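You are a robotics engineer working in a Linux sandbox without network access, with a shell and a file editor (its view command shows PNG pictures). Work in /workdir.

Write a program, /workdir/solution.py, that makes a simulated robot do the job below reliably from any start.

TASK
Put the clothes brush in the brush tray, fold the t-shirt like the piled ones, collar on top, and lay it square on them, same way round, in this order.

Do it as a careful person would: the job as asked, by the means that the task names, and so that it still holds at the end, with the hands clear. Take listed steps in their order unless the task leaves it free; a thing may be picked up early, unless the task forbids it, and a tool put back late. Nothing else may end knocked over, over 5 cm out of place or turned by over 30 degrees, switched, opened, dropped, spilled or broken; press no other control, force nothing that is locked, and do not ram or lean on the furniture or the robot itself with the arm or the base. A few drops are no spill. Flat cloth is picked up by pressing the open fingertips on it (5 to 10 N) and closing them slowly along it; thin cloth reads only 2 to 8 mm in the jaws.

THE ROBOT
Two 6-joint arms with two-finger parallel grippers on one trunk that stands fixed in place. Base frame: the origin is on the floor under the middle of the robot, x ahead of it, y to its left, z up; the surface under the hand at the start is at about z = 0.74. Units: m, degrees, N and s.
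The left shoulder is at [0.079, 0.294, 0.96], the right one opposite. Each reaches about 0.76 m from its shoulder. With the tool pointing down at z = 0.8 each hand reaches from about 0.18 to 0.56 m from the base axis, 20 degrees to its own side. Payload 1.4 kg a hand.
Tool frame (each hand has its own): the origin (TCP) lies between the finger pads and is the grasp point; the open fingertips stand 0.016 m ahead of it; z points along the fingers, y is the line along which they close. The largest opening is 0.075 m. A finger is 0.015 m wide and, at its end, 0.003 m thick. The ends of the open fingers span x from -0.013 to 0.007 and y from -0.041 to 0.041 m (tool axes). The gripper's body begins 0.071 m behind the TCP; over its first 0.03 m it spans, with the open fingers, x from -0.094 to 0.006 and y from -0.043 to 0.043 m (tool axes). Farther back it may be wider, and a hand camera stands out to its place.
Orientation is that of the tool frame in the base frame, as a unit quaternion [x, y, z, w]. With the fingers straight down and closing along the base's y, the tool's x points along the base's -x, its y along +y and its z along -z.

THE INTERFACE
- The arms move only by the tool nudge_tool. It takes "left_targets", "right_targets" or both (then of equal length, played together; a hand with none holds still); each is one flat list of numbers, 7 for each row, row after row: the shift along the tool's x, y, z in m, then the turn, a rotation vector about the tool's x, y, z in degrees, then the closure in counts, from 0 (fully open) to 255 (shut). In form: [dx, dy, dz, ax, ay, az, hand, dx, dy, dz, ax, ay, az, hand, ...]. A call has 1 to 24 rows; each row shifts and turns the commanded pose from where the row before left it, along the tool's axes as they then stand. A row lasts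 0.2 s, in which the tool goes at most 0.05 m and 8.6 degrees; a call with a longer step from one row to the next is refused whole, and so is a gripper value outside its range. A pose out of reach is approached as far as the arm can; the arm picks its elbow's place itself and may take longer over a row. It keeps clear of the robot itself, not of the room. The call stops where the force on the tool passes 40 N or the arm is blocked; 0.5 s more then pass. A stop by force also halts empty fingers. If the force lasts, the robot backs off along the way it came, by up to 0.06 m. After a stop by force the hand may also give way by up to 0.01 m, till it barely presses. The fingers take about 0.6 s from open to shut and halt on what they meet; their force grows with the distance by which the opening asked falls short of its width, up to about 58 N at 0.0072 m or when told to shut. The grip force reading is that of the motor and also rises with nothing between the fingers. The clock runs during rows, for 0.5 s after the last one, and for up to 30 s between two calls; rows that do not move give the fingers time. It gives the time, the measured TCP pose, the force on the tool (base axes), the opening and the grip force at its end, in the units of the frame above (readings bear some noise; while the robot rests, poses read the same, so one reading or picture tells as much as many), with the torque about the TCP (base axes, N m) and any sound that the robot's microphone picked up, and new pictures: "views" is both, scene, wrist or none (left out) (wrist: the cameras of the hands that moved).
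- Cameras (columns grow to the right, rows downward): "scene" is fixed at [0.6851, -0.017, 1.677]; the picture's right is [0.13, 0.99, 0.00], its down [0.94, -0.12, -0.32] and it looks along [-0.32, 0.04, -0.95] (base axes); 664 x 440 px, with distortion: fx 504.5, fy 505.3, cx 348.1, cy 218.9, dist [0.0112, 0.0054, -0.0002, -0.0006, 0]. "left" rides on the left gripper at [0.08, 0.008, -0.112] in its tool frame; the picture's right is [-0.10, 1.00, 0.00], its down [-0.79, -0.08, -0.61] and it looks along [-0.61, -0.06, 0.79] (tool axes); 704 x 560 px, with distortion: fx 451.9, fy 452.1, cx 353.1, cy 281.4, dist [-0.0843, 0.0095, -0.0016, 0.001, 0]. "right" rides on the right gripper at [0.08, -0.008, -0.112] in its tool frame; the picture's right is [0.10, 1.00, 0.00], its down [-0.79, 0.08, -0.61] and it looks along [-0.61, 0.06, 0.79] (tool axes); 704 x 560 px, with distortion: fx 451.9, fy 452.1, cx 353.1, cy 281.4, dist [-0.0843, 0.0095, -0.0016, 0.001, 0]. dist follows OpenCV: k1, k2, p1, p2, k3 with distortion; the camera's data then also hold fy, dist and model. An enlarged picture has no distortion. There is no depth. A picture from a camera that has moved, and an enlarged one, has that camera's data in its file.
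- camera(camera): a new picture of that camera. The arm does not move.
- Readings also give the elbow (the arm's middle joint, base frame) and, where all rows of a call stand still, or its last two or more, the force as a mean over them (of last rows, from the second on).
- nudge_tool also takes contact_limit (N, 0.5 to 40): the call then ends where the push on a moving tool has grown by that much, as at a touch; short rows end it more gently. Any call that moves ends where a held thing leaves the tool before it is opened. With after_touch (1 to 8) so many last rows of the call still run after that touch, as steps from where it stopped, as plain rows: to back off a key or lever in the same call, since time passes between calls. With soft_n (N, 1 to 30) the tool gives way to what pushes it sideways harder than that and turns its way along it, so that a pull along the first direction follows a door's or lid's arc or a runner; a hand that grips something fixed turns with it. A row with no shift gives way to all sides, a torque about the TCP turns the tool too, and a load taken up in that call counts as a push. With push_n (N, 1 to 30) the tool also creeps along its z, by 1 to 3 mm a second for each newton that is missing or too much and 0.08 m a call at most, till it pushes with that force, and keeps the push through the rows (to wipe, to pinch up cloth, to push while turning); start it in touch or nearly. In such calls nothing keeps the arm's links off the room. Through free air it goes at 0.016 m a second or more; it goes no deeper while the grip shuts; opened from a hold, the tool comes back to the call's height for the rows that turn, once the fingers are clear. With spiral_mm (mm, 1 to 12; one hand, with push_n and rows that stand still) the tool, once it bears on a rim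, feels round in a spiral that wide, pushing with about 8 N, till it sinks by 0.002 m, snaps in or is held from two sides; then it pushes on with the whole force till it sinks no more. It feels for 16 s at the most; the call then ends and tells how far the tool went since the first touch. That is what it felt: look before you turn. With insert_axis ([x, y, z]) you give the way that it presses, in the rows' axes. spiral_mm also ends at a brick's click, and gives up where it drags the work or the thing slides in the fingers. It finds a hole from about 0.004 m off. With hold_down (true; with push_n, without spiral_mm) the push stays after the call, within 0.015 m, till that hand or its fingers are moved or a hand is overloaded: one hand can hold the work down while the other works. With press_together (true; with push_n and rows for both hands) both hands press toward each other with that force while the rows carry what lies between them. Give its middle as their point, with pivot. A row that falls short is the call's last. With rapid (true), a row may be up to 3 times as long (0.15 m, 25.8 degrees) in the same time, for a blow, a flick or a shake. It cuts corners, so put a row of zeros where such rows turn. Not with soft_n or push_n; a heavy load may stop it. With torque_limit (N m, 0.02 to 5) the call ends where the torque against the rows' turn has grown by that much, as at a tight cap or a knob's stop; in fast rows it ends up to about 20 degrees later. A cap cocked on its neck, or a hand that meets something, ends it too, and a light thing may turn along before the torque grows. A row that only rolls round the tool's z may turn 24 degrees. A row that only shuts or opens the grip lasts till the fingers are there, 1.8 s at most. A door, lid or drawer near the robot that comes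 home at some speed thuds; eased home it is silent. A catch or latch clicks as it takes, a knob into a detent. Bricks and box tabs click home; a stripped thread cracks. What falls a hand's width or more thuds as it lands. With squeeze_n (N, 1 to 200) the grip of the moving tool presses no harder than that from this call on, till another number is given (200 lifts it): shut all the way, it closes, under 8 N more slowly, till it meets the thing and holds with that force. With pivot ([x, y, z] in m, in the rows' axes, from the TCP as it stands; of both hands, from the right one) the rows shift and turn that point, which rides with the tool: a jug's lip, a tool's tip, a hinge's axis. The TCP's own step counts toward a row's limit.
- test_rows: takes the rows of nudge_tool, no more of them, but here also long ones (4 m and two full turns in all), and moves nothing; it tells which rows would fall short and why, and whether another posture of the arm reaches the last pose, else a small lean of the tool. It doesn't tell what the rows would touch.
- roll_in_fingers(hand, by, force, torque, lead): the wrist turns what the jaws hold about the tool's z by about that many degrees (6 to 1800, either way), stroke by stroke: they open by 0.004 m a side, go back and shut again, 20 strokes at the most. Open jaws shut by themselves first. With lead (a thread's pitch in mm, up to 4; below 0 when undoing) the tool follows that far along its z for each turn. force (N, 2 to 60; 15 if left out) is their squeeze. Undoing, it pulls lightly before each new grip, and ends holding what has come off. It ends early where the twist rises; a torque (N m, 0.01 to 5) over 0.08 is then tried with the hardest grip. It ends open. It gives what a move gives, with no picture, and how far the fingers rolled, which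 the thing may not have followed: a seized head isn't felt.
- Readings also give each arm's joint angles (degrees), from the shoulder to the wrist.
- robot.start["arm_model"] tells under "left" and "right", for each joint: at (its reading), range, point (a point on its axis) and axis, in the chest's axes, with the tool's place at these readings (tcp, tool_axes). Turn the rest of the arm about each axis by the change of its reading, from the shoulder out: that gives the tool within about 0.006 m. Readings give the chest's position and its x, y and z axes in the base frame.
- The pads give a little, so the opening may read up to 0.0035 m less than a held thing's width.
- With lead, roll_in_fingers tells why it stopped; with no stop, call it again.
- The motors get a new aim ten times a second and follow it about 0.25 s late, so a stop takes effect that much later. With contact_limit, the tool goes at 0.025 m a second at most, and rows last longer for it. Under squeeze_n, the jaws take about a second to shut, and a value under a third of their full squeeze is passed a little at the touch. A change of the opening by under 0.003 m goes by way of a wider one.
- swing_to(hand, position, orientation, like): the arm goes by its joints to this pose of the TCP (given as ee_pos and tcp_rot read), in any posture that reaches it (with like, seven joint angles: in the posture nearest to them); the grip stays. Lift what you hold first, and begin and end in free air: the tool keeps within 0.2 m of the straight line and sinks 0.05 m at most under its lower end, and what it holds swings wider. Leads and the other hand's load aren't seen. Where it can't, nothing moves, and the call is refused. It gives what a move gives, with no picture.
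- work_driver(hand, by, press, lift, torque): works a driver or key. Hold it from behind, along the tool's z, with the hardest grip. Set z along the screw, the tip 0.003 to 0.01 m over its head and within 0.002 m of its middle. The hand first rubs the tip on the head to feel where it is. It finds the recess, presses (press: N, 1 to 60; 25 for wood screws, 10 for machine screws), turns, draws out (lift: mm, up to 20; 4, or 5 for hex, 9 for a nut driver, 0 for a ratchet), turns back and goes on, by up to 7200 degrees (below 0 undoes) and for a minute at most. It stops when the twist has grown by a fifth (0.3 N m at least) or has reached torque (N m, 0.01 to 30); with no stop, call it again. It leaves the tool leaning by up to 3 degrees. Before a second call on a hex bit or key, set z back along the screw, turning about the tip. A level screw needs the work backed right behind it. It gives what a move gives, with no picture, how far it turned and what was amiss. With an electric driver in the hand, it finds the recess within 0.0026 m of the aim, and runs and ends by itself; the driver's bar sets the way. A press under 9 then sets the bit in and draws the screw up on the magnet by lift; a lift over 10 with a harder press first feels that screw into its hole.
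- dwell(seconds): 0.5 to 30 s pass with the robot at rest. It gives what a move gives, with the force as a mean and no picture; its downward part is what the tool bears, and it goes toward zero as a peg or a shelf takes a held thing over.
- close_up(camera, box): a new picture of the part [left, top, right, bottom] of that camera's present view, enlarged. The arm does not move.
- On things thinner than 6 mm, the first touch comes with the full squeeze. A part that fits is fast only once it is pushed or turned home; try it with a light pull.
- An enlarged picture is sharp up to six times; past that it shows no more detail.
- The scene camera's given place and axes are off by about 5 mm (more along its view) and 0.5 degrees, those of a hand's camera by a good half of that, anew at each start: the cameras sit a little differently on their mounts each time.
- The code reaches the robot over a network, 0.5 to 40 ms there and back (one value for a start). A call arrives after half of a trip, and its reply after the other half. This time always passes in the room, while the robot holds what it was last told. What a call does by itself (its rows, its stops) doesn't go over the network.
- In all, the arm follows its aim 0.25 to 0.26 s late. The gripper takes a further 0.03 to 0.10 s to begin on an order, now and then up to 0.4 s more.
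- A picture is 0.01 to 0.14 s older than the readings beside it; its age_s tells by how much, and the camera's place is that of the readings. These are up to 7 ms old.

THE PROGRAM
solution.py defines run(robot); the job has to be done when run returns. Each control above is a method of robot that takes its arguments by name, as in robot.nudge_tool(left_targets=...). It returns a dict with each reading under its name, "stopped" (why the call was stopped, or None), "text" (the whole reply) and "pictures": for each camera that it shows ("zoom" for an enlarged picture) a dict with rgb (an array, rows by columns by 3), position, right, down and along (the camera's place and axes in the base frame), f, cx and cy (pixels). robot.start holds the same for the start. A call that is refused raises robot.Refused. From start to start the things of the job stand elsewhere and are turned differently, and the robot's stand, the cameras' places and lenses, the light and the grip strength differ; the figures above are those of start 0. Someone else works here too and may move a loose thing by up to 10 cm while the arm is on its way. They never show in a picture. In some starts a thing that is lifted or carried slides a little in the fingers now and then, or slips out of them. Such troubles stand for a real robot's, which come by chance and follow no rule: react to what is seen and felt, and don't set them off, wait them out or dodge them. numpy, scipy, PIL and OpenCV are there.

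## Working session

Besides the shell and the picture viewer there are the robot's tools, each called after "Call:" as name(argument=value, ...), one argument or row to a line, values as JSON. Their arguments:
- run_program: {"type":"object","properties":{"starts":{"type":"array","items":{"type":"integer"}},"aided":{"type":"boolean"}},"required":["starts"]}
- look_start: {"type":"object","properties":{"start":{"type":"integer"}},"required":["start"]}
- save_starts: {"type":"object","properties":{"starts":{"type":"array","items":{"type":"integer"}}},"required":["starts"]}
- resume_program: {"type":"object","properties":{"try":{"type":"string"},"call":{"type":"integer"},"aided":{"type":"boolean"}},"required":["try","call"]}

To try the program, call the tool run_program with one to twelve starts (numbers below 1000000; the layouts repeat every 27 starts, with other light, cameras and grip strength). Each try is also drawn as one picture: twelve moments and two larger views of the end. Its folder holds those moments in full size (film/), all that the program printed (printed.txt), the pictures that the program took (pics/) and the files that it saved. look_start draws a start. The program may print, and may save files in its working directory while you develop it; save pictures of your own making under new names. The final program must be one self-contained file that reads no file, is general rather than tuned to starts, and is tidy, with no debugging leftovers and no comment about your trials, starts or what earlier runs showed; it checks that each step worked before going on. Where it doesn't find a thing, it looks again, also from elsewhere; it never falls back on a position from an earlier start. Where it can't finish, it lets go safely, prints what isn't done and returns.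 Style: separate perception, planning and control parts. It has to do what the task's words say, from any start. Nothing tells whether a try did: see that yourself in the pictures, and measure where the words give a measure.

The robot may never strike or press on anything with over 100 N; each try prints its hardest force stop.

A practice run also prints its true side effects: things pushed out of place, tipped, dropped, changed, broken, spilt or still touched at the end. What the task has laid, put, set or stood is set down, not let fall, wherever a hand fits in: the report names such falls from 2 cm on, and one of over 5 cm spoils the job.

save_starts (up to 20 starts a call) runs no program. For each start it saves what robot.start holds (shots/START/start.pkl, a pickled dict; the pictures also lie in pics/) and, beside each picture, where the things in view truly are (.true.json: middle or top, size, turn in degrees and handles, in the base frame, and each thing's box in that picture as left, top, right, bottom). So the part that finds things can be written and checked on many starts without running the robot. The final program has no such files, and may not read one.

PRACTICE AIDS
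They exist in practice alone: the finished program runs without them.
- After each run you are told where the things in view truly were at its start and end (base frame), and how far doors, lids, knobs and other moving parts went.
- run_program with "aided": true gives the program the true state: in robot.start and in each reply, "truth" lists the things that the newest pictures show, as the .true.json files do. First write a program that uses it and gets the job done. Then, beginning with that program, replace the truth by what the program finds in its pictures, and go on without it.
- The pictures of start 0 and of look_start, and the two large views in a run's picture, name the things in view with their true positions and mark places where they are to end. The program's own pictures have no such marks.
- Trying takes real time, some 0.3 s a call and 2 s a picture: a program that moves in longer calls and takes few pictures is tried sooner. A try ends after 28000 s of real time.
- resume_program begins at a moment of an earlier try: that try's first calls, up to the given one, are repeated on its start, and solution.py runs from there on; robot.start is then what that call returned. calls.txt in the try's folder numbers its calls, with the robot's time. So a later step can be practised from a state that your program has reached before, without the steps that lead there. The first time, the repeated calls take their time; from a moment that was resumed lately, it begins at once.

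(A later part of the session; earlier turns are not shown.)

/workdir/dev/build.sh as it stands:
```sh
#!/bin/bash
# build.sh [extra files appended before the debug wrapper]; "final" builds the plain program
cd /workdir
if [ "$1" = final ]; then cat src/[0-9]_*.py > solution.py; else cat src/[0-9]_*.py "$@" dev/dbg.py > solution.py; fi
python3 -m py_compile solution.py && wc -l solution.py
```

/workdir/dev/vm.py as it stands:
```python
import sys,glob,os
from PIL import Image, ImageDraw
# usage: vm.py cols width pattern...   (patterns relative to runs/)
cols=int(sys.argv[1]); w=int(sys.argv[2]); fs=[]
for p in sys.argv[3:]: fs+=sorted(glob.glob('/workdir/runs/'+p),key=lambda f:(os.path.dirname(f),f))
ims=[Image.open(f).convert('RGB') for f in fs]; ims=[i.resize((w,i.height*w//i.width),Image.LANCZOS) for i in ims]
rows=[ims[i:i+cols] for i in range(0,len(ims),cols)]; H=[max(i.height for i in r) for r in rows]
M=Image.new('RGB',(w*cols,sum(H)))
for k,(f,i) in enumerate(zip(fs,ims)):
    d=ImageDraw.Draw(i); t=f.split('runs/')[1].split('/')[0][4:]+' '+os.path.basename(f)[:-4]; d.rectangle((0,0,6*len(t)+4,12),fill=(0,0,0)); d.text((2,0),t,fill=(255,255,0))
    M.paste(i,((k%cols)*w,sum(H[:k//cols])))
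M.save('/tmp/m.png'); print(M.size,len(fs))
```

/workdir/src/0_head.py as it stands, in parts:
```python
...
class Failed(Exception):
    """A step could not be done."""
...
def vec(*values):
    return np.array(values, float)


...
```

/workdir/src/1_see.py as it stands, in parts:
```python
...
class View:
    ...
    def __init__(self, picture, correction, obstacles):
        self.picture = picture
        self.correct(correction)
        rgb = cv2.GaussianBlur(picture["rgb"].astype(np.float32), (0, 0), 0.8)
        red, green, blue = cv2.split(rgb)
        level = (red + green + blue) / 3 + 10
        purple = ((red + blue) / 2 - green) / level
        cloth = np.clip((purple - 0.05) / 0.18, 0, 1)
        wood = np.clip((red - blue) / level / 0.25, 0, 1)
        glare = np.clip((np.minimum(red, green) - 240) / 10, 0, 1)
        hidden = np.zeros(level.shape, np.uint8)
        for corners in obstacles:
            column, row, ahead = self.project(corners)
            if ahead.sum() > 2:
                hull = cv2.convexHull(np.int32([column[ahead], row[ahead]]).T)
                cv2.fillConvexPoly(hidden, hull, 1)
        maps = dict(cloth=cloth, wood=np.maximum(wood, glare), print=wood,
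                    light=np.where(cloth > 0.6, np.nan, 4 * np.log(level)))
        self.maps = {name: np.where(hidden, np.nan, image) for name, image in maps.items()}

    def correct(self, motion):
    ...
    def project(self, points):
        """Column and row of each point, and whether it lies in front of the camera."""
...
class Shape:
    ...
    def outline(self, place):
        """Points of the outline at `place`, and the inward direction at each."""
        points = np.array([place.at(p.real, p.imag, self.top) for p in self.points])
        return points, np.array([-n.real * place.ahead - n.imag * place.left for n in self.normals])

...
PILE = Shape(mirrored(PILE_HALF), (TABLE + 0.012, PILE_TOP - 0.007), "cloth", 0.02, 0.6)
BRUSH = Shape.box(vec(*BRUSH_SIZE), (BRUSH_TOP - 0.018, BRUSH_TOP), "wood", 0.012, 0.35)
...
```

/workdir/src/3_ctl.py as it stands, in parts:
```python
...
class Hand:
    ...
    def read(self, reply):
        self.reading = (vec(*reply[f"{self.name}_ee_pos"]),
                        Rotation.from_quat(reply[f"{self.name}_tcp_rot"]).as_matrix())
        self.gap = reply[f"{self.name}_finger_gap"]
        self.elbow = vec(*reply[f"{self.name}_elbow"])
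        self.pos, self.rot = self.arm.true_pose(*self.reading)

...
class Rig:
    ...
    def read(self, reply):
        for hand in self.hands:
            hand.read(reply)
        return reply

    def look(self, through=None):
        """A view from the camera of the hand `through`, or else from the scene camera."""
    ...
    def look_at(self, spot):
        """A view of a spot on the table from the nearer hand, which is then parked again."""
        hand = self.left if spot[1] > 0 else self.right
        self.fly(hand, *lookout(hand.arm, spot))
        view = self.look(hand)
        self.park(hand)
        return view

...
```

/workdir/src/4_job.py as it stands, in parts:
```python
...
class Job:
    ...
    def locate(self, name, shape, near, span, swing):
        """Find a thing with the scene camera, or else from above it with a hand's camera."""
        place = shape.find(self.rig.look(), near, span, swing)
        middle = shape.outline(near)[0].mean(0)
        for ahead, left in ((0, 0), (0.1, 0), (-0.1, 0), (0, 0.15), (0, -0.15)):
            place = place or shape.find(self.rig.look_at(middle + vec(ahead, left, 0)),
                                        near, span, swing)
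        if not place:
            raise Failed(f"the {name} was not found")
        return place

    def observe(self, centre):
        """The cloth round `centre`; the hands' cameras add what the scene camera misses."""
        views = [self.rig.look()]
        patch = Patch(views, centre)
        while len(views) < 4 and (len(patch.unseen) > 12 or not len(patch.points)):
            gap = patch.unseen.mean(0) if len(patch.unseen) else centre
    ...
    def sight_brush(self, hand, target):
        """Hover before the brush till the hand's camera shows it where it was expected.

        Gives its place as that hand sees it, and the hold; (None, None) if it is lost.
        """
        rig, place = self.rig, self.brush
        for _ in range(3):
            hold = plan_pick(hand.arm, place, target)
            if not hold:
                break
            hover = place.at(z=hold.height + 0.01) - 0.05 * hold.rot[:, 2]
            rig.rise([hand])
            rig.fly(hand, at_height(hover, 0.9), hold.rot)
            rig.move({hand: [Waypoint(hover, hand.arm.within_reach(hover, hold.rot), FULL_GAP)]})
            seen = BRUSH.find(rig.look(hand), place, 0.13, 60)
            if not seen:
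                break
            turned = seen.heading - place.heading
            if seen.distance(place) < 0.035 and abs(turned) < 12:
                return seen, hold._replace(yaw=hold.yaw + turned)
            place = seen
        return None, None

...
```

```bash
cd /workdir; python3 - <<'E'
s=open('src/1_see.py').read()
s=s.replace('''        hidden = np.zeros(level.shape, np.uint8)
        for corners in obstacles:
            column, row, ahead = self.project(corners)
            if ahead.sum() > 2:
                hull = cv2.convexHull(np.int32([column[ahead], row[ahead]]).T)
                cv2.fillConvexPoly(hidden, hull, 1)
        maps = dict(cloth=cloth, wood=np.maximum(wood, glare), print=wood,
                    light=np.where(cloth > 0.6, np.nan, 4 * np.log(level)))
        self.maps = {name: np.where(hidden, np.nan, image) for name, image in maps.items()}
''','''        self.maps = dict(cloth=cloth, wood=np.maximum(wood, glare), print=wood,
                         light=np.where(cloth > 0.6, np.nan, 4 * np.log(level)))
        for points in obstacles:
            self.hide(points)

    def hide(self, points):
        """Leave out what the convex hull of these points covers."""
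        column, row, ahead = self.project(points)
        if ahead.sum() > 2:
            hull = cv2.convexHull(np.int32([column[ahead], row[ahead]]).T)
            for image in self.maps.values():
                cv2.fillConvexPoly(image, hull, np.nan)
        return self
''')
open('src/1_see.py','w').write(s)
s=open('src/4_job.py').read()
s=s.replace('''        place = shape.find(self.rig.look(), near, span, swing)
        middle = shape.outline(near)[0].mean(0)
        for ahead, left in ((0, 0), (0.1, 0), (-0.1, 0), (0, 0.15), (0, -0.15)):
            place = place or shape.find(self.rig.look_at(middle + vec(ahead, left, 0)),
                                        near, span, swing)
        if not place:
            raise Failed(f"the {name} was not found")
        return place
''','''        middle = shape.outline(near)[0].mean(0)
        for shift in (None, (0, 0), (0.1, 0), (-0.1, 0), (0, 0.15), (0, -0.15)):
            view = self.rig.look_at(middle + vec(*shift, 0)) if shift else self.rig.look()
            place = self.find(shape, view, near, span, swing)
            if place:
                return place
        raise Failed(f"the {name} was not found")

    def find(self, shape, view, *where):
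        if shape is BRUSH:      # the print on the pile has the colour of wood
            view.hide(PILE.outline(self.pile)[0])
        return shape.find(view, *where)
''').replace("BRUSH.find(rig.look(hand), place, 0.13, 60)","self.find(BRUSH, rig.look(hand), place, 0.13, 60)")
open('src/4_job.py','w').write(s)
E
sed -i 's/flat\[:,:215\]=pics\[3\]\[.rgb.\]\[:,:215\]/flat[:,:275]=pics[3]["rgb"][:,:275]/' dev/mock.py
dev/build.sh; time python3 dev/mock.py; grep -v "^\[\|^       [lr] " /tmp/mock/log.txt | cut -c1-200
```

```text
1285 solution.py

     fit SHIRT (0.250 0.200 0.0) -> (0.208 0.247 0.0) 0.97
      calibrate [ 0.221  0.059  0.4    0.001 -0.003 -0.001  0.244  0.138 -0.007 -0.     0.001  0.    -0.044  0.165 -0.026 -0.001  0.001 -0.008]
     fit PILE (0.380 -0.240 0.0) -> (0.339 -0.211 0.6) 0.89
     fit TRAY (0.620 -0.220 90.0) -> (0.611 -0.193 72.6) 1.00
     fit BRUSH (0.480 0.100 0.0) -> (0.471 0.144 -24.5) 0.96
===== stow_brush [] after call 21
     fit BRUSH (0.471 0.144 -24.5) -> (0.463 0.148 -25.8) 0.88
     fit TRAY (0.611 -0.193 72.6) -> (0.611 -0.193 72.6) 1.00
     fit TRAY (0.611 -0.193 72.6) -> (0.614 -0.194 72.5) 1.00
     fit TRAY (0.611 -0.193 72.6) -> (0.614 -0.192 74.2) 0.97
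     fit TRAY (0.611 -0.193 72.6) -> (0.614 -0.192 74.1) 0.97
     fit TRAY (0.611 -0.193 72.6) -> (0.611 -0.193 72.6) 1.00
     fit BRUSH (0.520 -0.060 0.0) -> (0.610 -0.185 -84.6) 0.69
===== fold_sleeve [-1] after call 37
     fit SHIRT (0.208 0.247 0.0) -> (0.207 0.244 0.0) 0.97
      sharpen left edge [ 0.546 -0.013  0.74 ] moved -2 mm, hold [-31.  23.   2.]
===== fold_sleeve [1] after call 48
     fit SHIRT_LEFT (0.207 0.244 0.0) -> (0.209 0.229 0.0) 0.95
      sharpen left edge [0.549 0.485 0.74 ] moved -1 mm, hold [31. 20. -2.]
===== tuck_sides [] after call 59
     patch 11396 unseen 0
      measure_strip (0.219 0.238 0.0) L [120, 156, 144, 99, 93, 99, 102] R [126, 123, 120, 114, 105, 96, 87]
      sharpen left edge [0.289 0.387 0.74 ] moved 2 mm, hold [-30. -10.  -2.]
     patch 10986 unseen 0
      measure_strip (0.217 0.241 0.0) L [108, 102, 96, 96, 96, 99, 99] R [129, 126, 126, 117, 108, 99, 81]
      sharpen left edge [0.251 0.113 0.74 ] moved 2 mm, hold [  7. -23.   2.]
     patch 10443 unseen 0
      measure_strip (0.218 0.240 0.0) L [108, 102, 96, 96, 96, 99, 99] R [101, 98, 98, 98, 104, 98, 83]
===== fold_hem [] after call 82
      sharpen left edge [0.214 0.329 0.74 ] moved -1 mm, hold [-94.  20.  11.]
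      sharpen right edge [0.215 0.162 0.74 ] moved -3 mm, hold [ 94.  23. -11.]
     patch 5530 unseen 0
      rectangle (0.448 0.251 1.2) 0.252 x 0.212
===== stack_shirt [] after call 98
     fit PILE (0.339 -0.211 0.6) -> (0.340 -0.210 0.5) 0.82
     patch 5368 unseen 0
      rectangle (0.347 0.087 200.4) 0.242 x 0.217
     patch 5230 unseen 0
      rectangle (0.330 0.080 180.0) 0.240 x 0.216
===== lay_packet [] after call 114
     patch 5230 unseen 0
      rectangle (0.330 0.080 180.0) 0.240 x 0.216
      sharpen left edge [0.452 0.157 0.74 ] moved -1 mm, hold [-85.  22. -13.]
      sharpen right edge [ 0.432 -0.     0.74 ] moved 0 mm, hold [85. 22. 13.]
     fit PILE (0.340 -0.210 0.5) -> (0.339 -0.211 1.1) 0.96
     fit PILE (0.340 -0.210 0.5) -> (0.339 -0.211 0.8) 0.96
     patch 6604 unseen 0
real	0m3.804s
user	0m4.006s
sys	0m0.312s
```

Call:
run_program(
  starts=[0,4,13],
  aided=true,
)

```text
start 0: the program ran to its end; ended at 119 s after 109 calls; force stops 0; side effects: none; picture: runs/026_start0/film.png
truly, at the start (base frame, m): clothes brush middle [0.47, 0.14, 0.761], turned -25.0 degrees; brush tray top [0.613, -0.196, 0.744], turned -108.0 degrees; purple t-shirt middle [0.469, 0.24, 0.742], its own corners (two of the hem, then the upper outer ends) [[0.209, 0.058, 0.742], [0.209, 0.422, 0.743], [0.596, 0.515, 0.743], [0.596, -0.035, 0.743]], the middle of its top edge [0.693, 0.24, 0.742], 100% lying open; folded purple t-shirt middle [0.334, -0.216, 0.792], turned -90.0 degrees; folded purple t-shirt middle [0.334, -0.214, 0.771], turned -89.0 degrees; folded purple t-shirt middle [0.337, -0.222, 0.75], turned -91.0 degrees; brush tray middle [0.613, -0.196, 0.752], turned -108.0 degrees
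truly, at the end (base frame, m): clothes brush middle [0.603, -0.196, 0.761], turned 69.0 degrees; brush tray top [0.613, -0.196, 0.744], turned -108.0 degrees; purple t-shirt middle [0.474, 0.242, 0.747], its own corners (two of the hem, then the upper outer ends) [[0.225, 0.158, 0.746], [0.22, 0.337, 0.747], [0.596, 0.191, 0.761], [0.61, 0.254, 0.758]], the middle of its top edge [0.695, 0.24, 0.742], 54% lying open; folded purple t-shirt middle [0.334, -0.216, 0.792], turned -90.0 degrees; folded purple t-shirt middle [0.334, -0.214, 0.771], turned -89.0 degrees; folded purple t-shirt middle [0.337, -0.222, 0.75], turned -91.0 degrees
Not done: folding the t-shirt, laying it square on the pile (the hem could not be pinched).

start 4: the program ran to its end; ended at 172 s after 135 calls; force stops 3, the hardest at 45 N; side effects: none; picture: runs/026_start4/film.png
truly, at the start (base frame, m): clothes brush middle [0.52, 0.09, 0.761], turned -25.0 degrees; brush tray top [0.721, -0.203, 0.744], turned -82.0 degrees; purple t-shirt middle [0.519, 0.19, 0.742], its own corners (two of the hem, then the upper outer ends) [[0.259, 0.008, 0.742], [0.259, 0.372, 0.743], [0.646, 0.465, 0.743], [0.646, -0.085, 0.743]], the middle of its top edge [0.743, 0.19, 0.742], 100% lying open; folded purple t-shirt middle [0.378, -0.247, 0.792], turned -90.0 degrees; folded purple t-shirt middle [0.378, -0.246, 0.771], turned -88.0 degrees; folded purple t-shirt middle [0.382, -0.253, 0.75], turned -91.0 degrees
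truly, at the end (base frame, m): clothes brush middle [0.731, -0.221, 0.765], turned 86.0 degrees; brush tray top [0.72, -0.203, 0.744], turned -82.0 degrees; purple t-shirt middle [0.515, 0.178, 0.748], its own corners (two of the hem, then the upper outer ends) [[0.276, 0.154, 0.75], [0.269, 0.197, 0.755], [0.647, 0.154, 0.782], [0.637, 0.197, 0.758]], the middle of its top edge [0.735, 0.179, 0.742], 51% lying open; folded purple t-shirt middle [0.378, -0.247, 0.792], turned -90.0 degrees; folded purple t-shirt middle [0.378, -0.246, 0.771], turned -88.0 degrees; folded purple t-shirt middle [0.382, -0.253, 0.75], turned -91.0 degrees
Not done: folding the t-shirt, laying it square on the pile (the hem could not be pinched).

start 13: the program ran to its end; ended at 168 s after 131 calls; force stops 0; side effects: none; picture: runs/026_start13/film.png
truly, at the start (base frame, m): clothes brush middle [0.47, 0.04, 0.761], turned -25.0 degrees; brush tray top [0.586, -0.294, 0.744], turned -65.0 degrees; purple t-shirt middle [0.469, 0.14, 0.742], its own corners (two of the hem, then the upper outer ends) [[0.209, -0.042, 0.742], [0.209, 0.322, 0.743], [0.596, 0.415, 0.743], [0.596, -0.135, 0.743]], the middle of its top edge [0.693, 0.14, 0.742], 100% lying open; folded purple t-shirt middle [0.327, -0.315, 0.792], turned -89.0 degrees; folded purple t-shirt middle [0.328, -0.314, 0.771], turned -88.0 degrees; folded purple t-shirt middle [0.331, -0.321, 0.75], turned -91.0 degrees; brush tray middle [0.586, -0.294, 0.752], turned -65.0 degrees
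truly, at the end (base frame, m): clothes brush middle [0.582, -0.291, 0.761], turned -64.0 degrees; brush tray top [0.586, -0.294, 0.744], turned -65.0 degrees; purple t-shirt middle [0.447, 0.141, 0.749], its own corners (two of the hem, then the upper outer ends) [[0.212, 0.116, 0.749], [0.213, 0.176, 0.757], [0.566, 0.113, 0.772], [0.588, 0.146, 0.747]], the middle of its top edge [0.67, 0.134, 0.742], 51% lying open; folded purple t-shirt middle [0.327, -0.315, 0.792], turned -89.0 degrees; folded purple t-shirt middle [0.328, -0.314, 0.771], turned -88.0 degrees; folded purple t-shirt middle [0.331, -0.321, 0.75], turned -91.0 degrees
Not done: folding the t-shirt, laying it square on the pile (the hem could not be pinched).
```

```bash
cd /workdir; sed -n '/===== fold_hem/,$p' runs/026_start0/log.txt | grep -v "TRUE folded" | cut -c1-220 | head -50; grep -h "sharpen\|measure_strip\|=====\|calibrate \[" runs/026_start{0,4,13}/log.txt | cut -c1-170
```

```text
===== fold_hem [] after call 60
[61] swing <fly<pinch<fold_hem t=63.3 real=384 
       l [0.23  0.365 0.903] e[-3  3  0] a3 F[2 1 1] gap 0.028
[62] swing <fly<pinch<fold_hem t=65.4 real=386 
       r [0.224 0.127 0.901] e[-3 -3  0] a1 F[-1 -6 -1] gap 0.0576
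[63] nudge <pinch<fold_hem<fold_shirt t=67.0 real=389 
       l [0.213 0.343 0.815] e[ 3  5 19] a2 F[ 1 -1  2] gap 0.0348
       r [0.213 0.148 0.827] e[ 4 -8 32] a1 F[0 1 2] gap 0.0353 left hand out of reach, approached as far as the arm can: row 3 (row 3: the arm would meet the robot's body; short by 0.019 m and 1.0 degrees) right hand ou
[64] cam left <sharpen<pinch<fold_hem
      sharpen left edge [0.215 0.333 0.74 ] moved 9 mm, hold [-94.  20.   8.]
[65] cam right <sharpen<pinch<fold_hem
      sharpen right edge [0.216 0.163 0.74 ] moved 10 mm, hold [ 94.  23. -11.]
[66] nudge <pinch<fold_hem<fold_shirt t=67.8 real=393 
       l [0.213 0.343 0.814] e[-3  9 73] a2 F[ 0 -1  2] gap 0.0348
       r [0.216 0.148 0.81 ] e[  1 -15  81] a1 F[-1  0  2] gap 0.0353 left hand out of reach, approached as far as the arm can: row 1 (row 1: the arm would meet the robot's body; short by 0.012 m and 0.0 degrees)
[67] nudge <press<pinch<fold_hem t=70.1 real=395 
       l [0.225 0.343 0.811] e[-1  0 -3] a1 F[-2  0  0] gap 0.0003
       r [0.23  0.148 0.795] e[  2   0 -15] a1 F[-2 -5  2] gap 0.0
[68] nudge <set_gap<release<pinch t=71.2 real=397 
       l [0.226 0.343 0.81 ] e[ 0  0 -1] a0 F[-2 -1  0] gap 0.0278
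       r [0.23  0.148 0.795] e[2 1 0] a1 F[-2 -6  1] gap 0.0279
[69] nudge <rise<release<pinch t=72.3 real=399 
       l [0.233 0.345 0.877] e[ 7  2 -4] a2 F[ 0  1 -2] gap 0.0278
       r [0.231 0.154 0.878] e[ 3  6 -2] a2 F[ 0  0 -2] gap 0.0279
[70] swing <fly<park<release t=73.7 real=402 
       l [0.241 0.542 0.95 ] e[1 2 0] a4 F[-2 -2 -1] gap 0.0278
[71] swing <fly<park<release t=75.8 real=405 
       r [ 0.24  -0.544  0.949] e[ 0 -4 -1] a1 F[ 2 -3  1] gap 0.0279
[72] cam scene <observe<measure_strip<fold_hem
     patch 10963 unseen 0
      measure_strip (0.216 0.246 -0.6) L [108, 105, 103, 103, 98, 100, 95] R [104, 104, 104, 103, 99, 98, 99]
[73] swing <fly<pinch<fold_hem t=77.2 real=408 
       l [0.226 0.364 0.903] e[-3  3  0] a4 F[1 1 2] gap 0.0278
[74] swing <fly<pinch<fold_hem t=79.3 real=410 
       r [0.225 0.126 0.901] e[-3 -2  0] a1 F[-2 -6  0] gap 0.0279
[75] nudge <pinch<fold_hem<fold_shirt t=80.9 real=412 
       l [0.21  0.342 0.823] e[ 0  5 27] a2 F[-2 -2 -1] gap 0.0349
       r [0.214 0.15  0.814] e[ 4 -6 18] a1 F[ 0 -7  1] gap 0.0353 left hand out of reach, approached as far as the arm can: row 3 (row 3: the arm would meet the robot's body; short by 0.027 m and 2.0 degrees) right hand
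[76] cam left <sharpen<pinch<fold_hem
      sharpen left edge [0.216 0.332 0.74 ] moved 9 mm, hold [-94.  20.  11.]
[77] cam right <sharpen<pinch<fold_hem
      sharpen right edge [0.215 0.162 0.74 ] moved 8 mm, hold [ 94.  23. -11.]
[78] nudge <pinch<fold_hem<fold_shirt t=81.7 real=417 
       l [0.211 0.342 0.822] e[-7  8 88] a2 F[0 0 1] gap 0.0349
       r [0.215 0.151 0.808] e[ 0 -9 66] a1 F[ 0 -5  2] gap 0.0353 left hand out of reach, approached as far as the arm can: row 1 (row 1: the arm would meet the robot's body; short by 0.015 m and 0.0 degrees) right hand
[79] nudge <press<pinch<fold_hem t=84.0 real=423 
       l [0.224 0.341 0.818] e[ 1 -1 -4] a1 F[-3  0  0] gap 0.0001
       r [0.229 0.151 0.792] e[  1   0 -16] a1 F[-2 -4  1] gap 0.0
[80] nudge <set_gap<release<pinch t=85.1 real=426 
       l [0.224 0.342 0.818] e[1 0 0] a1 F[ 0 -2  1] gap 0.0279
      calibrate [ 1.851  2.114  0.436  0.004 -0.    -0.001  0.332  1.488  3.619 -0.002  0.001  0.005 -0.23   0.26  -0.092 -0.001 -0.    -0.008]
===== stow_brush [] after call 21
===== fold_sleeve [-1] after call 37
[41] cam left <sharpen<pinch<fold_sleeve
      sharpen left edge [ 0.541 -0.024  0.74 ] moved -10 mm, hold [-31.  20.   2.]
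===== fold_sleeve [1] after call 48
[52] cam left <sharpen<pinch<fold_sleeve
      sharpen left edge [0.551 0.485 0.74 ] moved -1 mm, hold [30. 20. -2.]
===== tuck_sides [] after call 59
[60] cam scene <observe<measure_strip<tuck_sides
      measure_strip (0.215 0.246 -0.6) L [109, 106, 104, 104, 100, 101, 96] R [103, 103, 102, 102, 100, 99, 98]
===== fold_hem [] after call 60
[64] cam left <sharpen<pinch<fold_hem
      sharpen left edge [0.215 0.333 0.74 ] moved 9 mm, hold [-94.  20.   8.]
[65] cam right <sharpen<pinch<fold_hem
      sharpen right edge [0.216 0.163 0.74 ] moved 10 mm, hold [ 94.  23. -11.]
[72] cam scene <observe<measure_strip<fold_hem
      measure_strip (0.216 0.246 -0.6) L [108, 105, 103, 103, 98, 100, 95] R [104, 104, 104, 103, 99, 98, 99]
[76] cam left <sharpen<pinch<fold_hem
      sharpen left edge [0.216 0.332 0.74 ] moved 9 mm, hold [-94.  20.  11.]
[77] cam right <sharpen<pinch<fold_hem
      sharpen right edge [0.215 0.162 0.74 ] moved 8 mm, hold [ 94.  23. -11.]
[84] cam scene <observe<measure_strip<fold_hem
      measure_strip (0.217 0.246 -0.6) L [108, 105, 103, 103, 98, 100, 97] R [104, 104, 104, 103, 99, 98, 97]
[88] cam left <sharpen<pinch<fold_hem
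      sharpen left edge [0.215 0.332 0.74 ] moved 8 mm, hold [-94.  20.  11.]
[89] cam right <sharpen<pinch<fold_hem
      sharpen right edge [0.215 0.162 0.74 ] moved 8 mm, hold [ 94.  23. -11.]
[96] cam scene <observe<measure_strip<fold_hem
      measure_strip (0.214 0.247 -0.6) L [108, 105, 103, 103, 98, 100, 95] R [104, 104, 104, 103, 99, 98, 100]
[100] cam left <sharpen<pinch<fold_hem
      sharpen left edge [0.216 0.332 0.74 ] moved 11 mm, hold [-94.  20.   8.]
[101] cam right <sharpen<pinch<fold_hem
      sharpen right edge [0.215 0.162 0.74 ] moved 10 mm, hold [ 94.  23. -11.]
[108] cam scene <observe<measure_strip<fold_hem
      measure_strip (0.215 0.247 -0.6) L [108, 105, 103, 103, 99, 100, 95] R [104, 104, 103, 103, 99, 97, 99]
      calibrate [ 3.379  0.131 -3.887  0.002  0.004 -0.002  1.988 -0.518 -0.778  0.002 -0.006 -0.004 -0.039  0.533 -0.005 -0.002  0.001 -0.008]
===== stow_brush [] after call 21
===== fold_sleeve [-1] after call 37
[41] cam left <sharpen<pinch<fold_sleeve
      sharpen left edge [ 0.592 -0.076  0.74 ] moved -10 mm, hold [-32.  38.   3.]
===== fold_sleeve [1] after call 48
[52] cam left <sharpen<pinch<fold_sleeve
      sharpen left edge [0.598 0.442 0.74 ] moved -15 mm, hold [30. 20. -2.]
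===== tuck_sides [] after call 59
[60] cam scene <observe<measure_strip<tuck_sides
      measure_strip (0.267 0.184 -0.6) L [110, 164, 152, 114, 100, 104, 105] R [120, 120, 120, 116, 109, 102, 101]
[63] cam left <sharpen<pinch<tuck_sides
      sharpen left edge [0.34  0.348 0.74 ] moved -6 mm, hold [-29.  -0.  -2.]
[71] cam scene <observe<measure_strip<tuck_sides
      measure_strip (0.264 0.185 -0.6) L [80, 89, 93, 96, 101, 105, 106] R [123, 123, 119, 116, 111, 104, 100]
[74] cam left <sharpen<pinch<tuck_sides
      sharpen left edge [0.297 0.055 0.74 ] moved -6 mm, hold [ 3. -8.  2.]
[82] cam scene <observe<measure_strip<tuck_sides
      measure_strip (0.259 0.181 -0.6) L [85, 91, 94, 98, 102, 103, 104] R [70, 73, 79, 84, 98, 106, 105]
===== fold_hem [] after call 82
[86] cam left <sharpen<pinch<fold_hem
      sharpen left edge [0.262 0.256 0.74 ] moved 6 mm, hold [-95.  23.  11.]
[87] cam right <sharpen<pinch<fold_hem
      sharpen right edge [0.271 0.106 0.74 ] moved 0 mm, hold [ 94.  23. -11.]
[95] cam scene <observe<measure_strip<fold_hem
      measure_strip (0.259 0.182 -0.6) L [81, 90, 93, 97, 101, 102, 103] R [71, 71, 80, 85, 99, 104, 103]
[99] cam left <sharpen<pinch<fold_hem
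      sharpen left edge [0.261 0.257 0.74 ] moved 5 mm, hold [-95.  23.  11.]
[100] cam right <sharpen<pinch<fold_hem
      sharpen right edge [0.269 0.106 0.74 ] moved 0 mm, hold [ 94.  23. -11.]
[108] cam scene <observe<measure_strip<fold_hem
      measure_strip (0.260 0.181 -0.6) L [82, 94, 97, 98, 102, 103, 104] R [71, 70, 79, 84, 101, 103, 105]
[112] cam left <sharpen<pinch<fold_hem
      sharpen left edge [0.264 0.256 0.74 ] moved 4 mm, hold [-95.  23.  11.]
[113] cam right <sharpen<pinch<fold_hem
      sharpen right edge [0.269 0.106 0.74 ] moved 0 mm, hold [ 94.  23. -11.]
[121] cam scene <observe<measure_strip<fold_hem
      measure_strip (0.260 0.181 -0.6) L [80, 93, 96, 100, 101, 105, 103] R [69, 71, 77, 85, 99, 104, 106]
[125] cam left <sharpen<pinch<fold_hem
      sharpen left edge [0.264 0.256 0.74 ] moved 4 mm, hold [-95.  23.  11.]
[126] cam right <sharpen<pinch<fold_hem
      sharpen right edge [0.273 0.106 0.74 ] moved 0 mm, hold [ 94.  23. -11.]
[134] cam scene <observe<measure_strip<fold_hem
      measure_strip (0.258 0.181 -0.6) L [78, 90, 97, 101, 102, 106, 104] R [68, 71, 79, 85, 98, 103, 105]
      calibrate [-2.526  0.15   1.556 -0.003 -0.004 -0.    -0.41   0.386 -1.144  0.     0.002 -0.     0.012 -0.16  -0.086  0.001  0.001 -0.004]
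===== stow_brush [] after call 21
===== fold_sleeve [-1] after call 37
[41] cam left <sharpen<pinch<fold_sleeve
      sharpen left edge [ 0.541 -0.119  0.74 ] moved -5 mm, hold [-37.  38.  -0.]
===== fold_sleeve [1] after call 48
[52] cam left <sharpen<pinch<fold_sleeve
      sharpen left edge [0.553 0.378 0.74 ] moved 1 mm, hold [30. 20. -2.]
===== tuck_sides [] after call 59
[60] cam scene <observe<measure_strip<tuck_sides
      measure_strip (0.213 0.145 -0.6) L [123, 129, 109, 106, 101, 103, 97] R [122, 122, 119, 112, 111, 101, 97]
[63] cam left <sharpen<pinch<tuck_sides
      sharpen left edge [0.267 0.258 0.74 ] moved 8 mm, hold [-12. -17.  -2.]
[71] cam scene <observe<measure_strip<tuck_sides
      measure_strip (0.199 0.153 -0.6) L [82, 82, 86, 93, 97, 104, 96] R [133, 133, 129, 123, 112, 102, 95]
[74] cam left <sharpen<pinch<tuck_sides
      sharpen left edge [0.234 0.016 0.74 ] moved -3 mm, hold [ 10. -28.   2.]
[82] cam scene <observe<measure_strip<tuck_sides
      measure_strip (0.191 0.149 -0.6) L [88, 91, 94, 98, 99, 100, 92] R [88, 88, 88, 93, 98, 100, 99]
===== fold_hem [] after call 82
[86] cam left <sharpen<pinch<fold_hem
      sharpen left edge [0.188 0.224 0.74 ] moved -0 mm, hold [-94.  17.   7.]
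[87] cam right <sharpen<pinch<fold_hem
      sharpen right edge [0.203 0.074 0.74 ] moved 3 mm, hold [ 94.  23. -11.]
[94] cam scene <observe<measure_strip<fold_hem
      measure_strip (0.191 0.150 -0.6) L [86, 90, 93, 97, 101, 102, 91] R [90, 90, 86, 94, 99, 101, 97]
[98] cam left <sharpen<pinch<fold_hem
      sharpen left edge [0.186 0.225 0.74 ] moved -2 mm, hold [-94.  17.   7.]
[99] cam right <sharpen<pinch<fold_hem
      sharpen right edge [0.202 0.075 0.74 ] moved 5 mm, hold [ 94.  23. -11.]
[106] cam scene <observe<measure_strip<fold_hem
      measure_strip (0.189 0.150 -0.6) L [87, 90, 94, 98, 99, 100, 92] R [89, 89, 88, 94, 98, 100, 99]
[110] cam left <sharpen<pinch<fold_hem
      sharpen left edge [0.186 0.225 0.74 ] moved -3 mm, hold [-94.  17.   7.]
[111] cam right <sharpen<pinch<fold_hem
      sharpen right edge [0.201 0.074 0.74 ] moved 3 mm, hold [ 94.  23. -11.]
[118] cam scene <observe<measure_strip<fold_hem
      measure_strip (0.189 0.149 -0.6) L [87, 90, 94, 98, 102, 103, 92] R [86, 89, 88, 94, 98, 100, 99]
[122] cam left <sharpen<pinch<fold_hem
      sharpen left edge [0.185 0.224 0.74 ] moved -1 mm, hold [-94.  17.   7.]
[123] cam right <sharpen<pinch<fold_hem
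      sharpen right edge [0.203 0.074 0.74 ] moved 4 mm, hold [ 94.  23. -11.]
[130] cam scene <observe<measure_strip<fold_hem
      measure_strip (0.190 0.150 -0.6) L [87, 90, 93, 97, 101, 102, 91] R [89, 89, 89, 94, 99, 101, 100]
```

```bash
cd /workdir; sed -n '/===== fold_hem/,$p' runs/026_start4/log.txt | grep -v "TRUE" | cut -c1-330 | head -24; grep -h "out of reach" runs/026_start13/log.txt | sed 's/.*gap//' | cut -c1-300 | head -3;  grep -h -A2 "^\[6[0-9]\] \(above\|down\|close\)" runs/018_start0/printed.txt; python3 dev/vm.py 3 530 '026_start0/v060*.jpg' '026_start4/v060*.jpg' '026_start4/v082*.jpg' '026_start13/v060*.jpg' '026_start13/v082*.jpg' '026_start4/v087*.jpg' '026_start0/v041*.jpg' '026_start4/v052*.jpg' '026_start4/v063*.jpg'
```

```text
===== fold_hem [] after call 82
[83] swing <fly<pinch<fold_hem t=110.7 real=669 
       l [0.272 0.294 0.9  ] e[-6  4 -1] a4 F[2 0 1] gap 0.0286
[84] swing <fly<pinch<fold_hem t=112.7 real=672 
       r [0.291 0.07  0.901] e[-1 -3  0] a1 F[-3 -4 -1] gap 0.0579
[85] nudge <pinch<fold_hem<fold_shirt t=114.4 real=674 
       l [0.257 0.264 0.793] e[-2  1 -2] a1 F[0 1 1] gap 0.0354
       r [0.275 0.101 0.798] e[1 1 2] a1 F[-1 -2  2] gap 0.0346
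[86] cam left <sharpen<pinch<fold_hem
      sharpen left edge [0.262 0.256 0.74 ] moved 6 mm, hold [-95.  23.  11.]
[87] cam right <sharpen<pinch<fold_hem
      sharpen right edge [0.271 0.106 0.74 ] moved 0 mm, hold [ 94.  23. -11.]
[88] nudge <pinch<fold_hem<fold_shirt t=116.0 real=682 stopped in row 3 (right hand): the force on the tool passed its limit at 40 N (the readings are from after the stop); the commanded pose is now the measured one
       l [0.257 0.262 0.764] e[-9  0  1] a2 F[ 1 -1 -4] gap 0.0354
       r [0.271 0.097 0.763] e[-2 -1  4] a1 F[1 1 3] gap 0.0342 stops so far: 1, the hardest at 40 N stopped in row 3 (right hand): the force on the tool passed its limit at 40 N (the readings are from after the stop); the commanded pose is now the measured one
[89] nudge <press<pinch<fold_hem t=118.3 real=697 
       l [0.267 0.262 0.761] e[-2  0 -3] a1 F[-2  0  2] gap 0.0
       r [0.28  0.096 0.759] e[-4 -1 -4] a1 F[-5 -4  5] gap 0.0 stops so far: 1, the hardest at 40 N
[90] nudge <set_gap<release<pinch t=119.5 real=704 
       l [0.274 0.261 0.763] e[ 4 -1  2] a1 F[0 1 7] gap 0.0278
       r [0.289 0.098 0.762] e[5 1 3] a1 F[ 0 -2  7] gap 0.0278 stops so far: 1, the hardest at 40 N
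[91] nudge <rise<release<pinch t=120.5 real=709 
       l [0.275 0.261 0.832] e[ 5 -1  1] a1 F[-1  0 -3] gap 0.0281
       r [0.288 0.1   0.825] e[ 5  3 -6] a1 F[ 0  0 -4] gap 0.028 stops so far: 1, the hardest at 40 N
 0.0279 left hand out of reach, approached as far as the arm can: row 1 (row 1: the arm can't take that pose from this posture; short by 0.0 m and 4.0 degrees)
 0.0422 right hand out of reach, approached as far as the arm can: row 2 (row 2: the arm would meet the robot's body; short by 0.009 m and 0.0 degrees)
 0.0351 left hand out of reach, approached as far as the arm can: row 1 (row 1: the arm would meet the robot's body; short by 0.006 m and 0.0 degrees) right hand out of reach, approached as far as the arm can: row 1 (row 1: the arm would meet the robot's body; short by 0.005 m and 0.0 degrees)
(1590, 1193) 9
```

View /tmp/m.png

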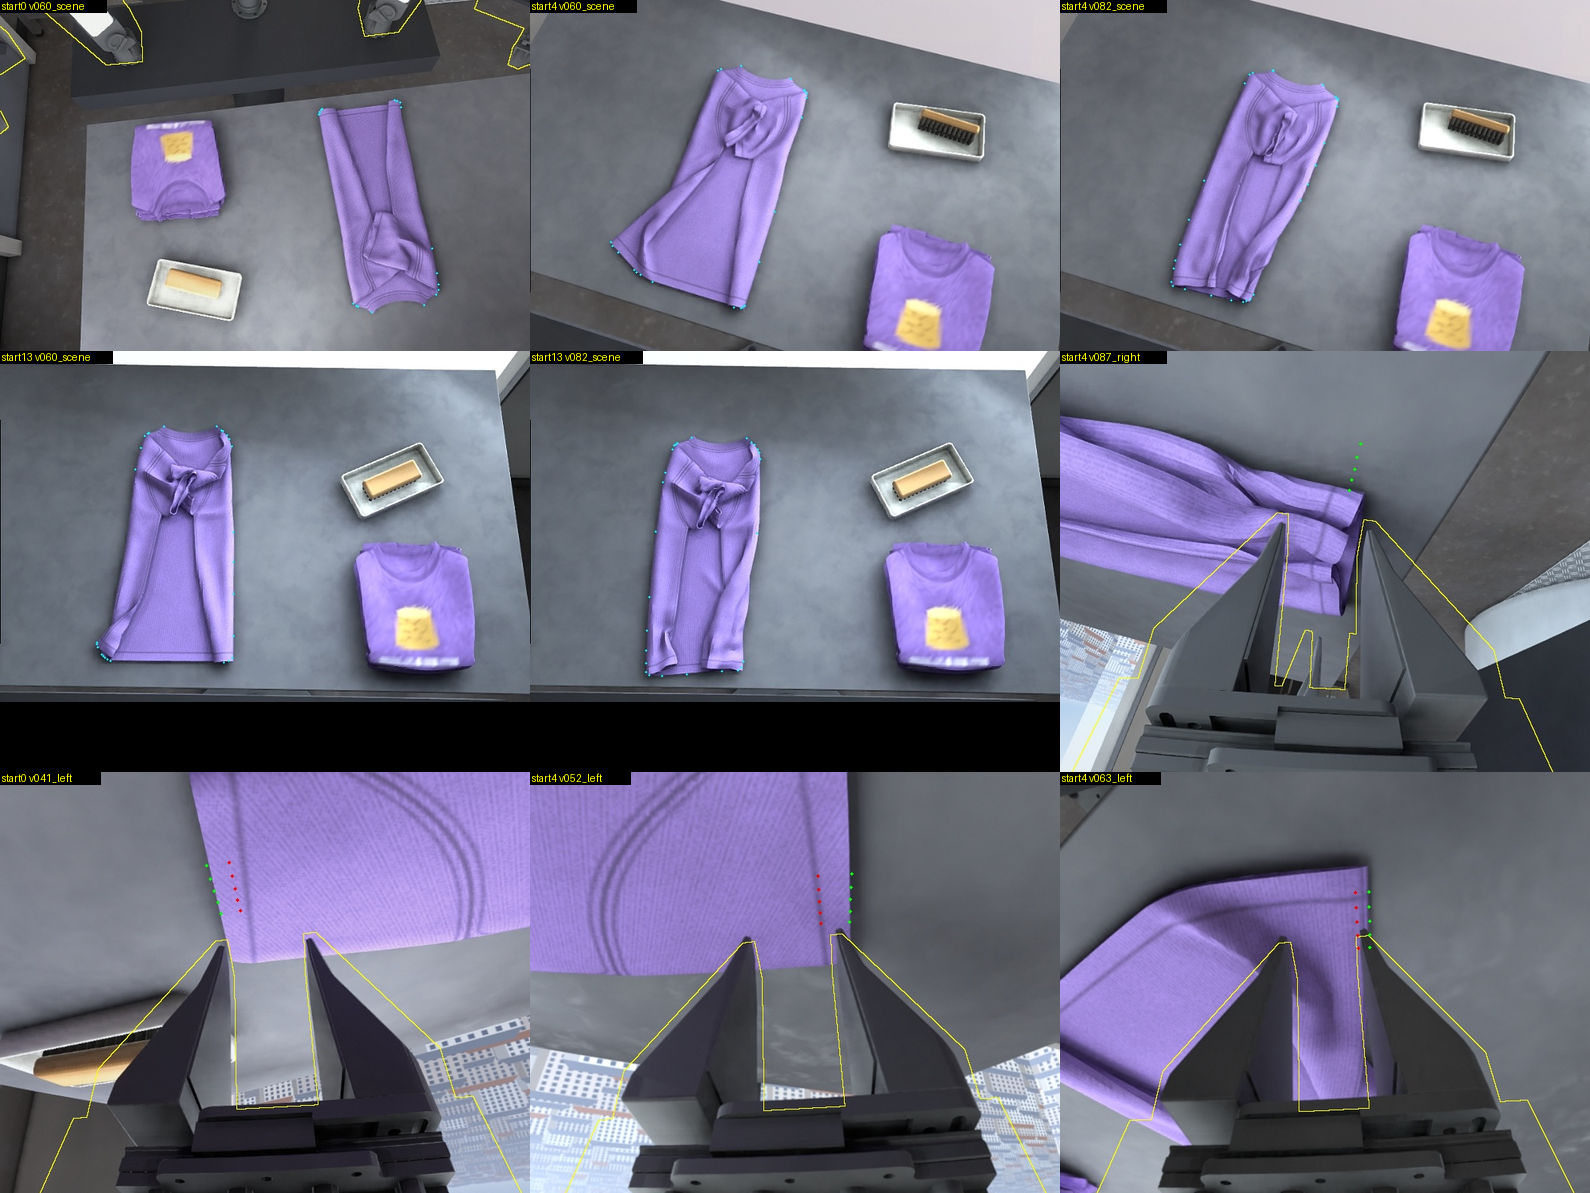

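```bash
cd /workdir; for t in 014 015 016 017; do echo "=== $t"; sed -n '/^def run/,$p' runs/${t}_start0/solution.py | grep -i "tl=\|pinch\|scoop\|edge(\|RL=" | cut -c1-200; grep -A2 "close" runs/${t}_start0/printed.txt | cut -c1-140|head -6; grep SHIRT runs/${t}_start0/printed.txt | tail -1 | cut -c1-330; done; grep -A2 "down\|close" runs/018_start0/printed.txt | cut -c1-140; grep -B2 "meet the robot" runs/026_start13/log.txt | cut -c1-120 | head -12; python3 dev/vm.py 4 400 '018_start0/pics/061_*.png' '018_start0/pics/063_*.png' 2>&1 | tail -1
```

```text
=== 014
    pinch3(g,dict(left=(tip,R0)),views='wrist',gap=0.03,push=6); g.shirt()
[4] close t=82.6 real=40 stop=None
      left [0.662 0.228 0.759] err [  0. -12.  -3.] ang 2.6 F [-8.   0.8  7.2] gap 0.0018 gf 58.0
   SHIRT {'centre': [0.481, 0.232, 0.748], 'corners': [[0.244, 0.348, 0.746], [0.226, 0.139, 0.745], [0.703, 0.156, 0.745], [0.7, 0.316, 0.7
   SHIRT {'centre': [0.317, 0.245, 0.757], 'corners': [[0.218, 0.349, 0.746], [0.204, 0.139, 0.744], [0.404, 0.137, 0.765], [0.412, 0.333, 0.755]], 'top_z': 0.813, 'own_corners': [[0.217, 0.202, 0.748], [0.209, 0.296, 0.754], [0.326, 0.218, 0.745], [0.281, 0.294, 0.754]], 'lies_open': 0.24, 'neck': [0.266, 0.253, 0.773]}
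=== 015
    tl=V(0.254,0.318,0.742); tr=V(0.246,0.168,0.742); RL=tool(-90,20); RR=tool(90,25)
    pinch3(g,dict(left=(tl,RL),right=(tr,RR)),views='both',gap=0.03,push=6,axis=False); g.shirt()
[4] close t=88.9 real=160 stop=None
      left [0.251 0.32  0.759] err [-4. -4. -6.] ang 1.8 F [-0.9  1.9  8.4] gap 0.0021 gf 57.7
      right [0.244 0.17  0.763] err [-3.  8. -2.] ang 2.1 F [ 1.4 -0.6  9.3] gap 0.0048 gf 14.5
   SHIRT {'centre': [0.39, 0.221, 0.754], 'corners': [[0.473, 0.333, 0.767], [0.291, 0.315, 0.754], [0.309, 0.115, 0.747], [0.503, 0.133, 0.744]], 'top_z': 0.797, 'own_corners': [[0.509, 0.213, 0.786], [0.465, 0.295, 0.771], [0.415, 0.167, 0.749], [0.401, 0.269, 0.756]], 'lies_open': 0.25, 'neck': [0.504, 0.219, 0.742]}
=== 016
    scoop(g,dict(right=(V(0.405,0.122,0.74),S(55))),gap=0.05,depth=0.04,views='wrist'); g.shirt()
[6] close t=106.7 real=13 stop=None
      right [0.404 0.093 0.755] err [-2. -2. -2.] ang 1.0 F [0.6 1.1 1.4] gap 0.0 gf 44.4
      TEXT ['stops so far: 1, the hardest at 40 N']
   SHIRT {'centre': [0.39, 0.221, 0.754], 'corners': [[0.473, 0.333, 0.767], [0.291, 0.315, 0.754], [0.309, 0.115, 0.747], [0.503, 0.133, 0.744]], 'top_z': 0.797, 'own_corners': [[0.509, 0.213, 0.786], [0.465, 0.295, 0.771], [0.415, 0.167, 0.749], [0.401, 0.269, 0.756]], 'lies_open': 0.25, 'neck': [0.504, 0.219, 0.742]}
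=== 017
    pinch3(g,dict(right=(V(0.312,0.215,0.742),R0)),views='wrist',gap=0.04,push=7,axis=False); g.shirt()
[4] close t=107.8 real=67 stop=None
      right [0.318 0.21  0.766] err [6. 1. 1.] ang 1.2 F [1.8 1.4 9.4] gap 0.0042 gf 38.0
   SHIRT {'centre': [0.39, 0.226, 0.754], 'corners': [[0.494, 0.316, 0.749], [0.293, 0.318, 0.756], [0.3, 0.134, 0.756], [0.496, 0.132, 0.74
   SHIRT {'centre': [0.332, -0.247, 0.824], 'corners': [[0.454, -0.164, 0.813], [0.246, -0.157, 0.817], [0.262, -0.343, 0.847], [0.445, -0.308, 0.814]], 'top_z': 0.874, 'own_corners': [[0.423, -0.161, 0.812], [0.417, -0.288, 0.804], [0.338, -0.197, 0.826], [0.35, -0.288, 0.824]], 'lies_open': 0.24, 'neck': [0.446, -0.231, 0.804]
[4] down t=81.2 real=14 stop=None
      left [0.239 0.328 0.761] err [-16.  -4.   7.] ang 3.1 F [-2.7 -0.1 13.7] gap 0.035 gf 0.5
      right [0.231 0.153 0.763] err [-9. -4.  7.] ang 1.4 F [-4.1 -8.5 14.2] gap 0.0353 gf 0.1
[5] close t=83.4 real=33 stop=None
      left [0.255 0.327 0.759] err [-12.  -4.   5.] ang 2.5 F [-3.2  0.9 13.1] gap 0.0032 gf 45.8
      right [0.247 0.16  0.763] err [-5.  3.  7.] ang 1.0 F [-2.  -4.8  6.6] gap 0.0037 gf 58.0
[85] nudge <pinch<fold_hem<fold_shirt t=113.3 real=704 
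       l [0.19  0.24  0.833] e[-1 11 38] a3 F[0 0 0] gap 0.0329
       r [0.209 0.053 0.839] e[  7 -15  44] a2 F[1 0 2] gap 0.0422 right hand out of reach, approached as far as the arm
--
[88] nudge <pinch<fold_hem<fold_shirt t=114.6 real=708 
       l [0.198 0.235 0.825] e[  6  15 102] a1 F[2 0 0] gap 0.0348
       r [0.21 0.06 0.83] e[ 10 -19 113] a1 F[ 1 -1  2] gap 0.0351 left hand out of reach, approached as far as the arm 
--
[97] nudge <pinch<fold_hem<fold_shirt t=128.2 real=726 
       l [0.198 0.234 0.828] e[ 5  5 32] a1 F[1 1 1] gap 0.035
       r [0.204 0.058 0.832] e[  4 -11  36] a0 F[ 0 -1  2] gap 0.035 left hand out of reach, approached as far as the ar
--
(1600, 318) 4
```

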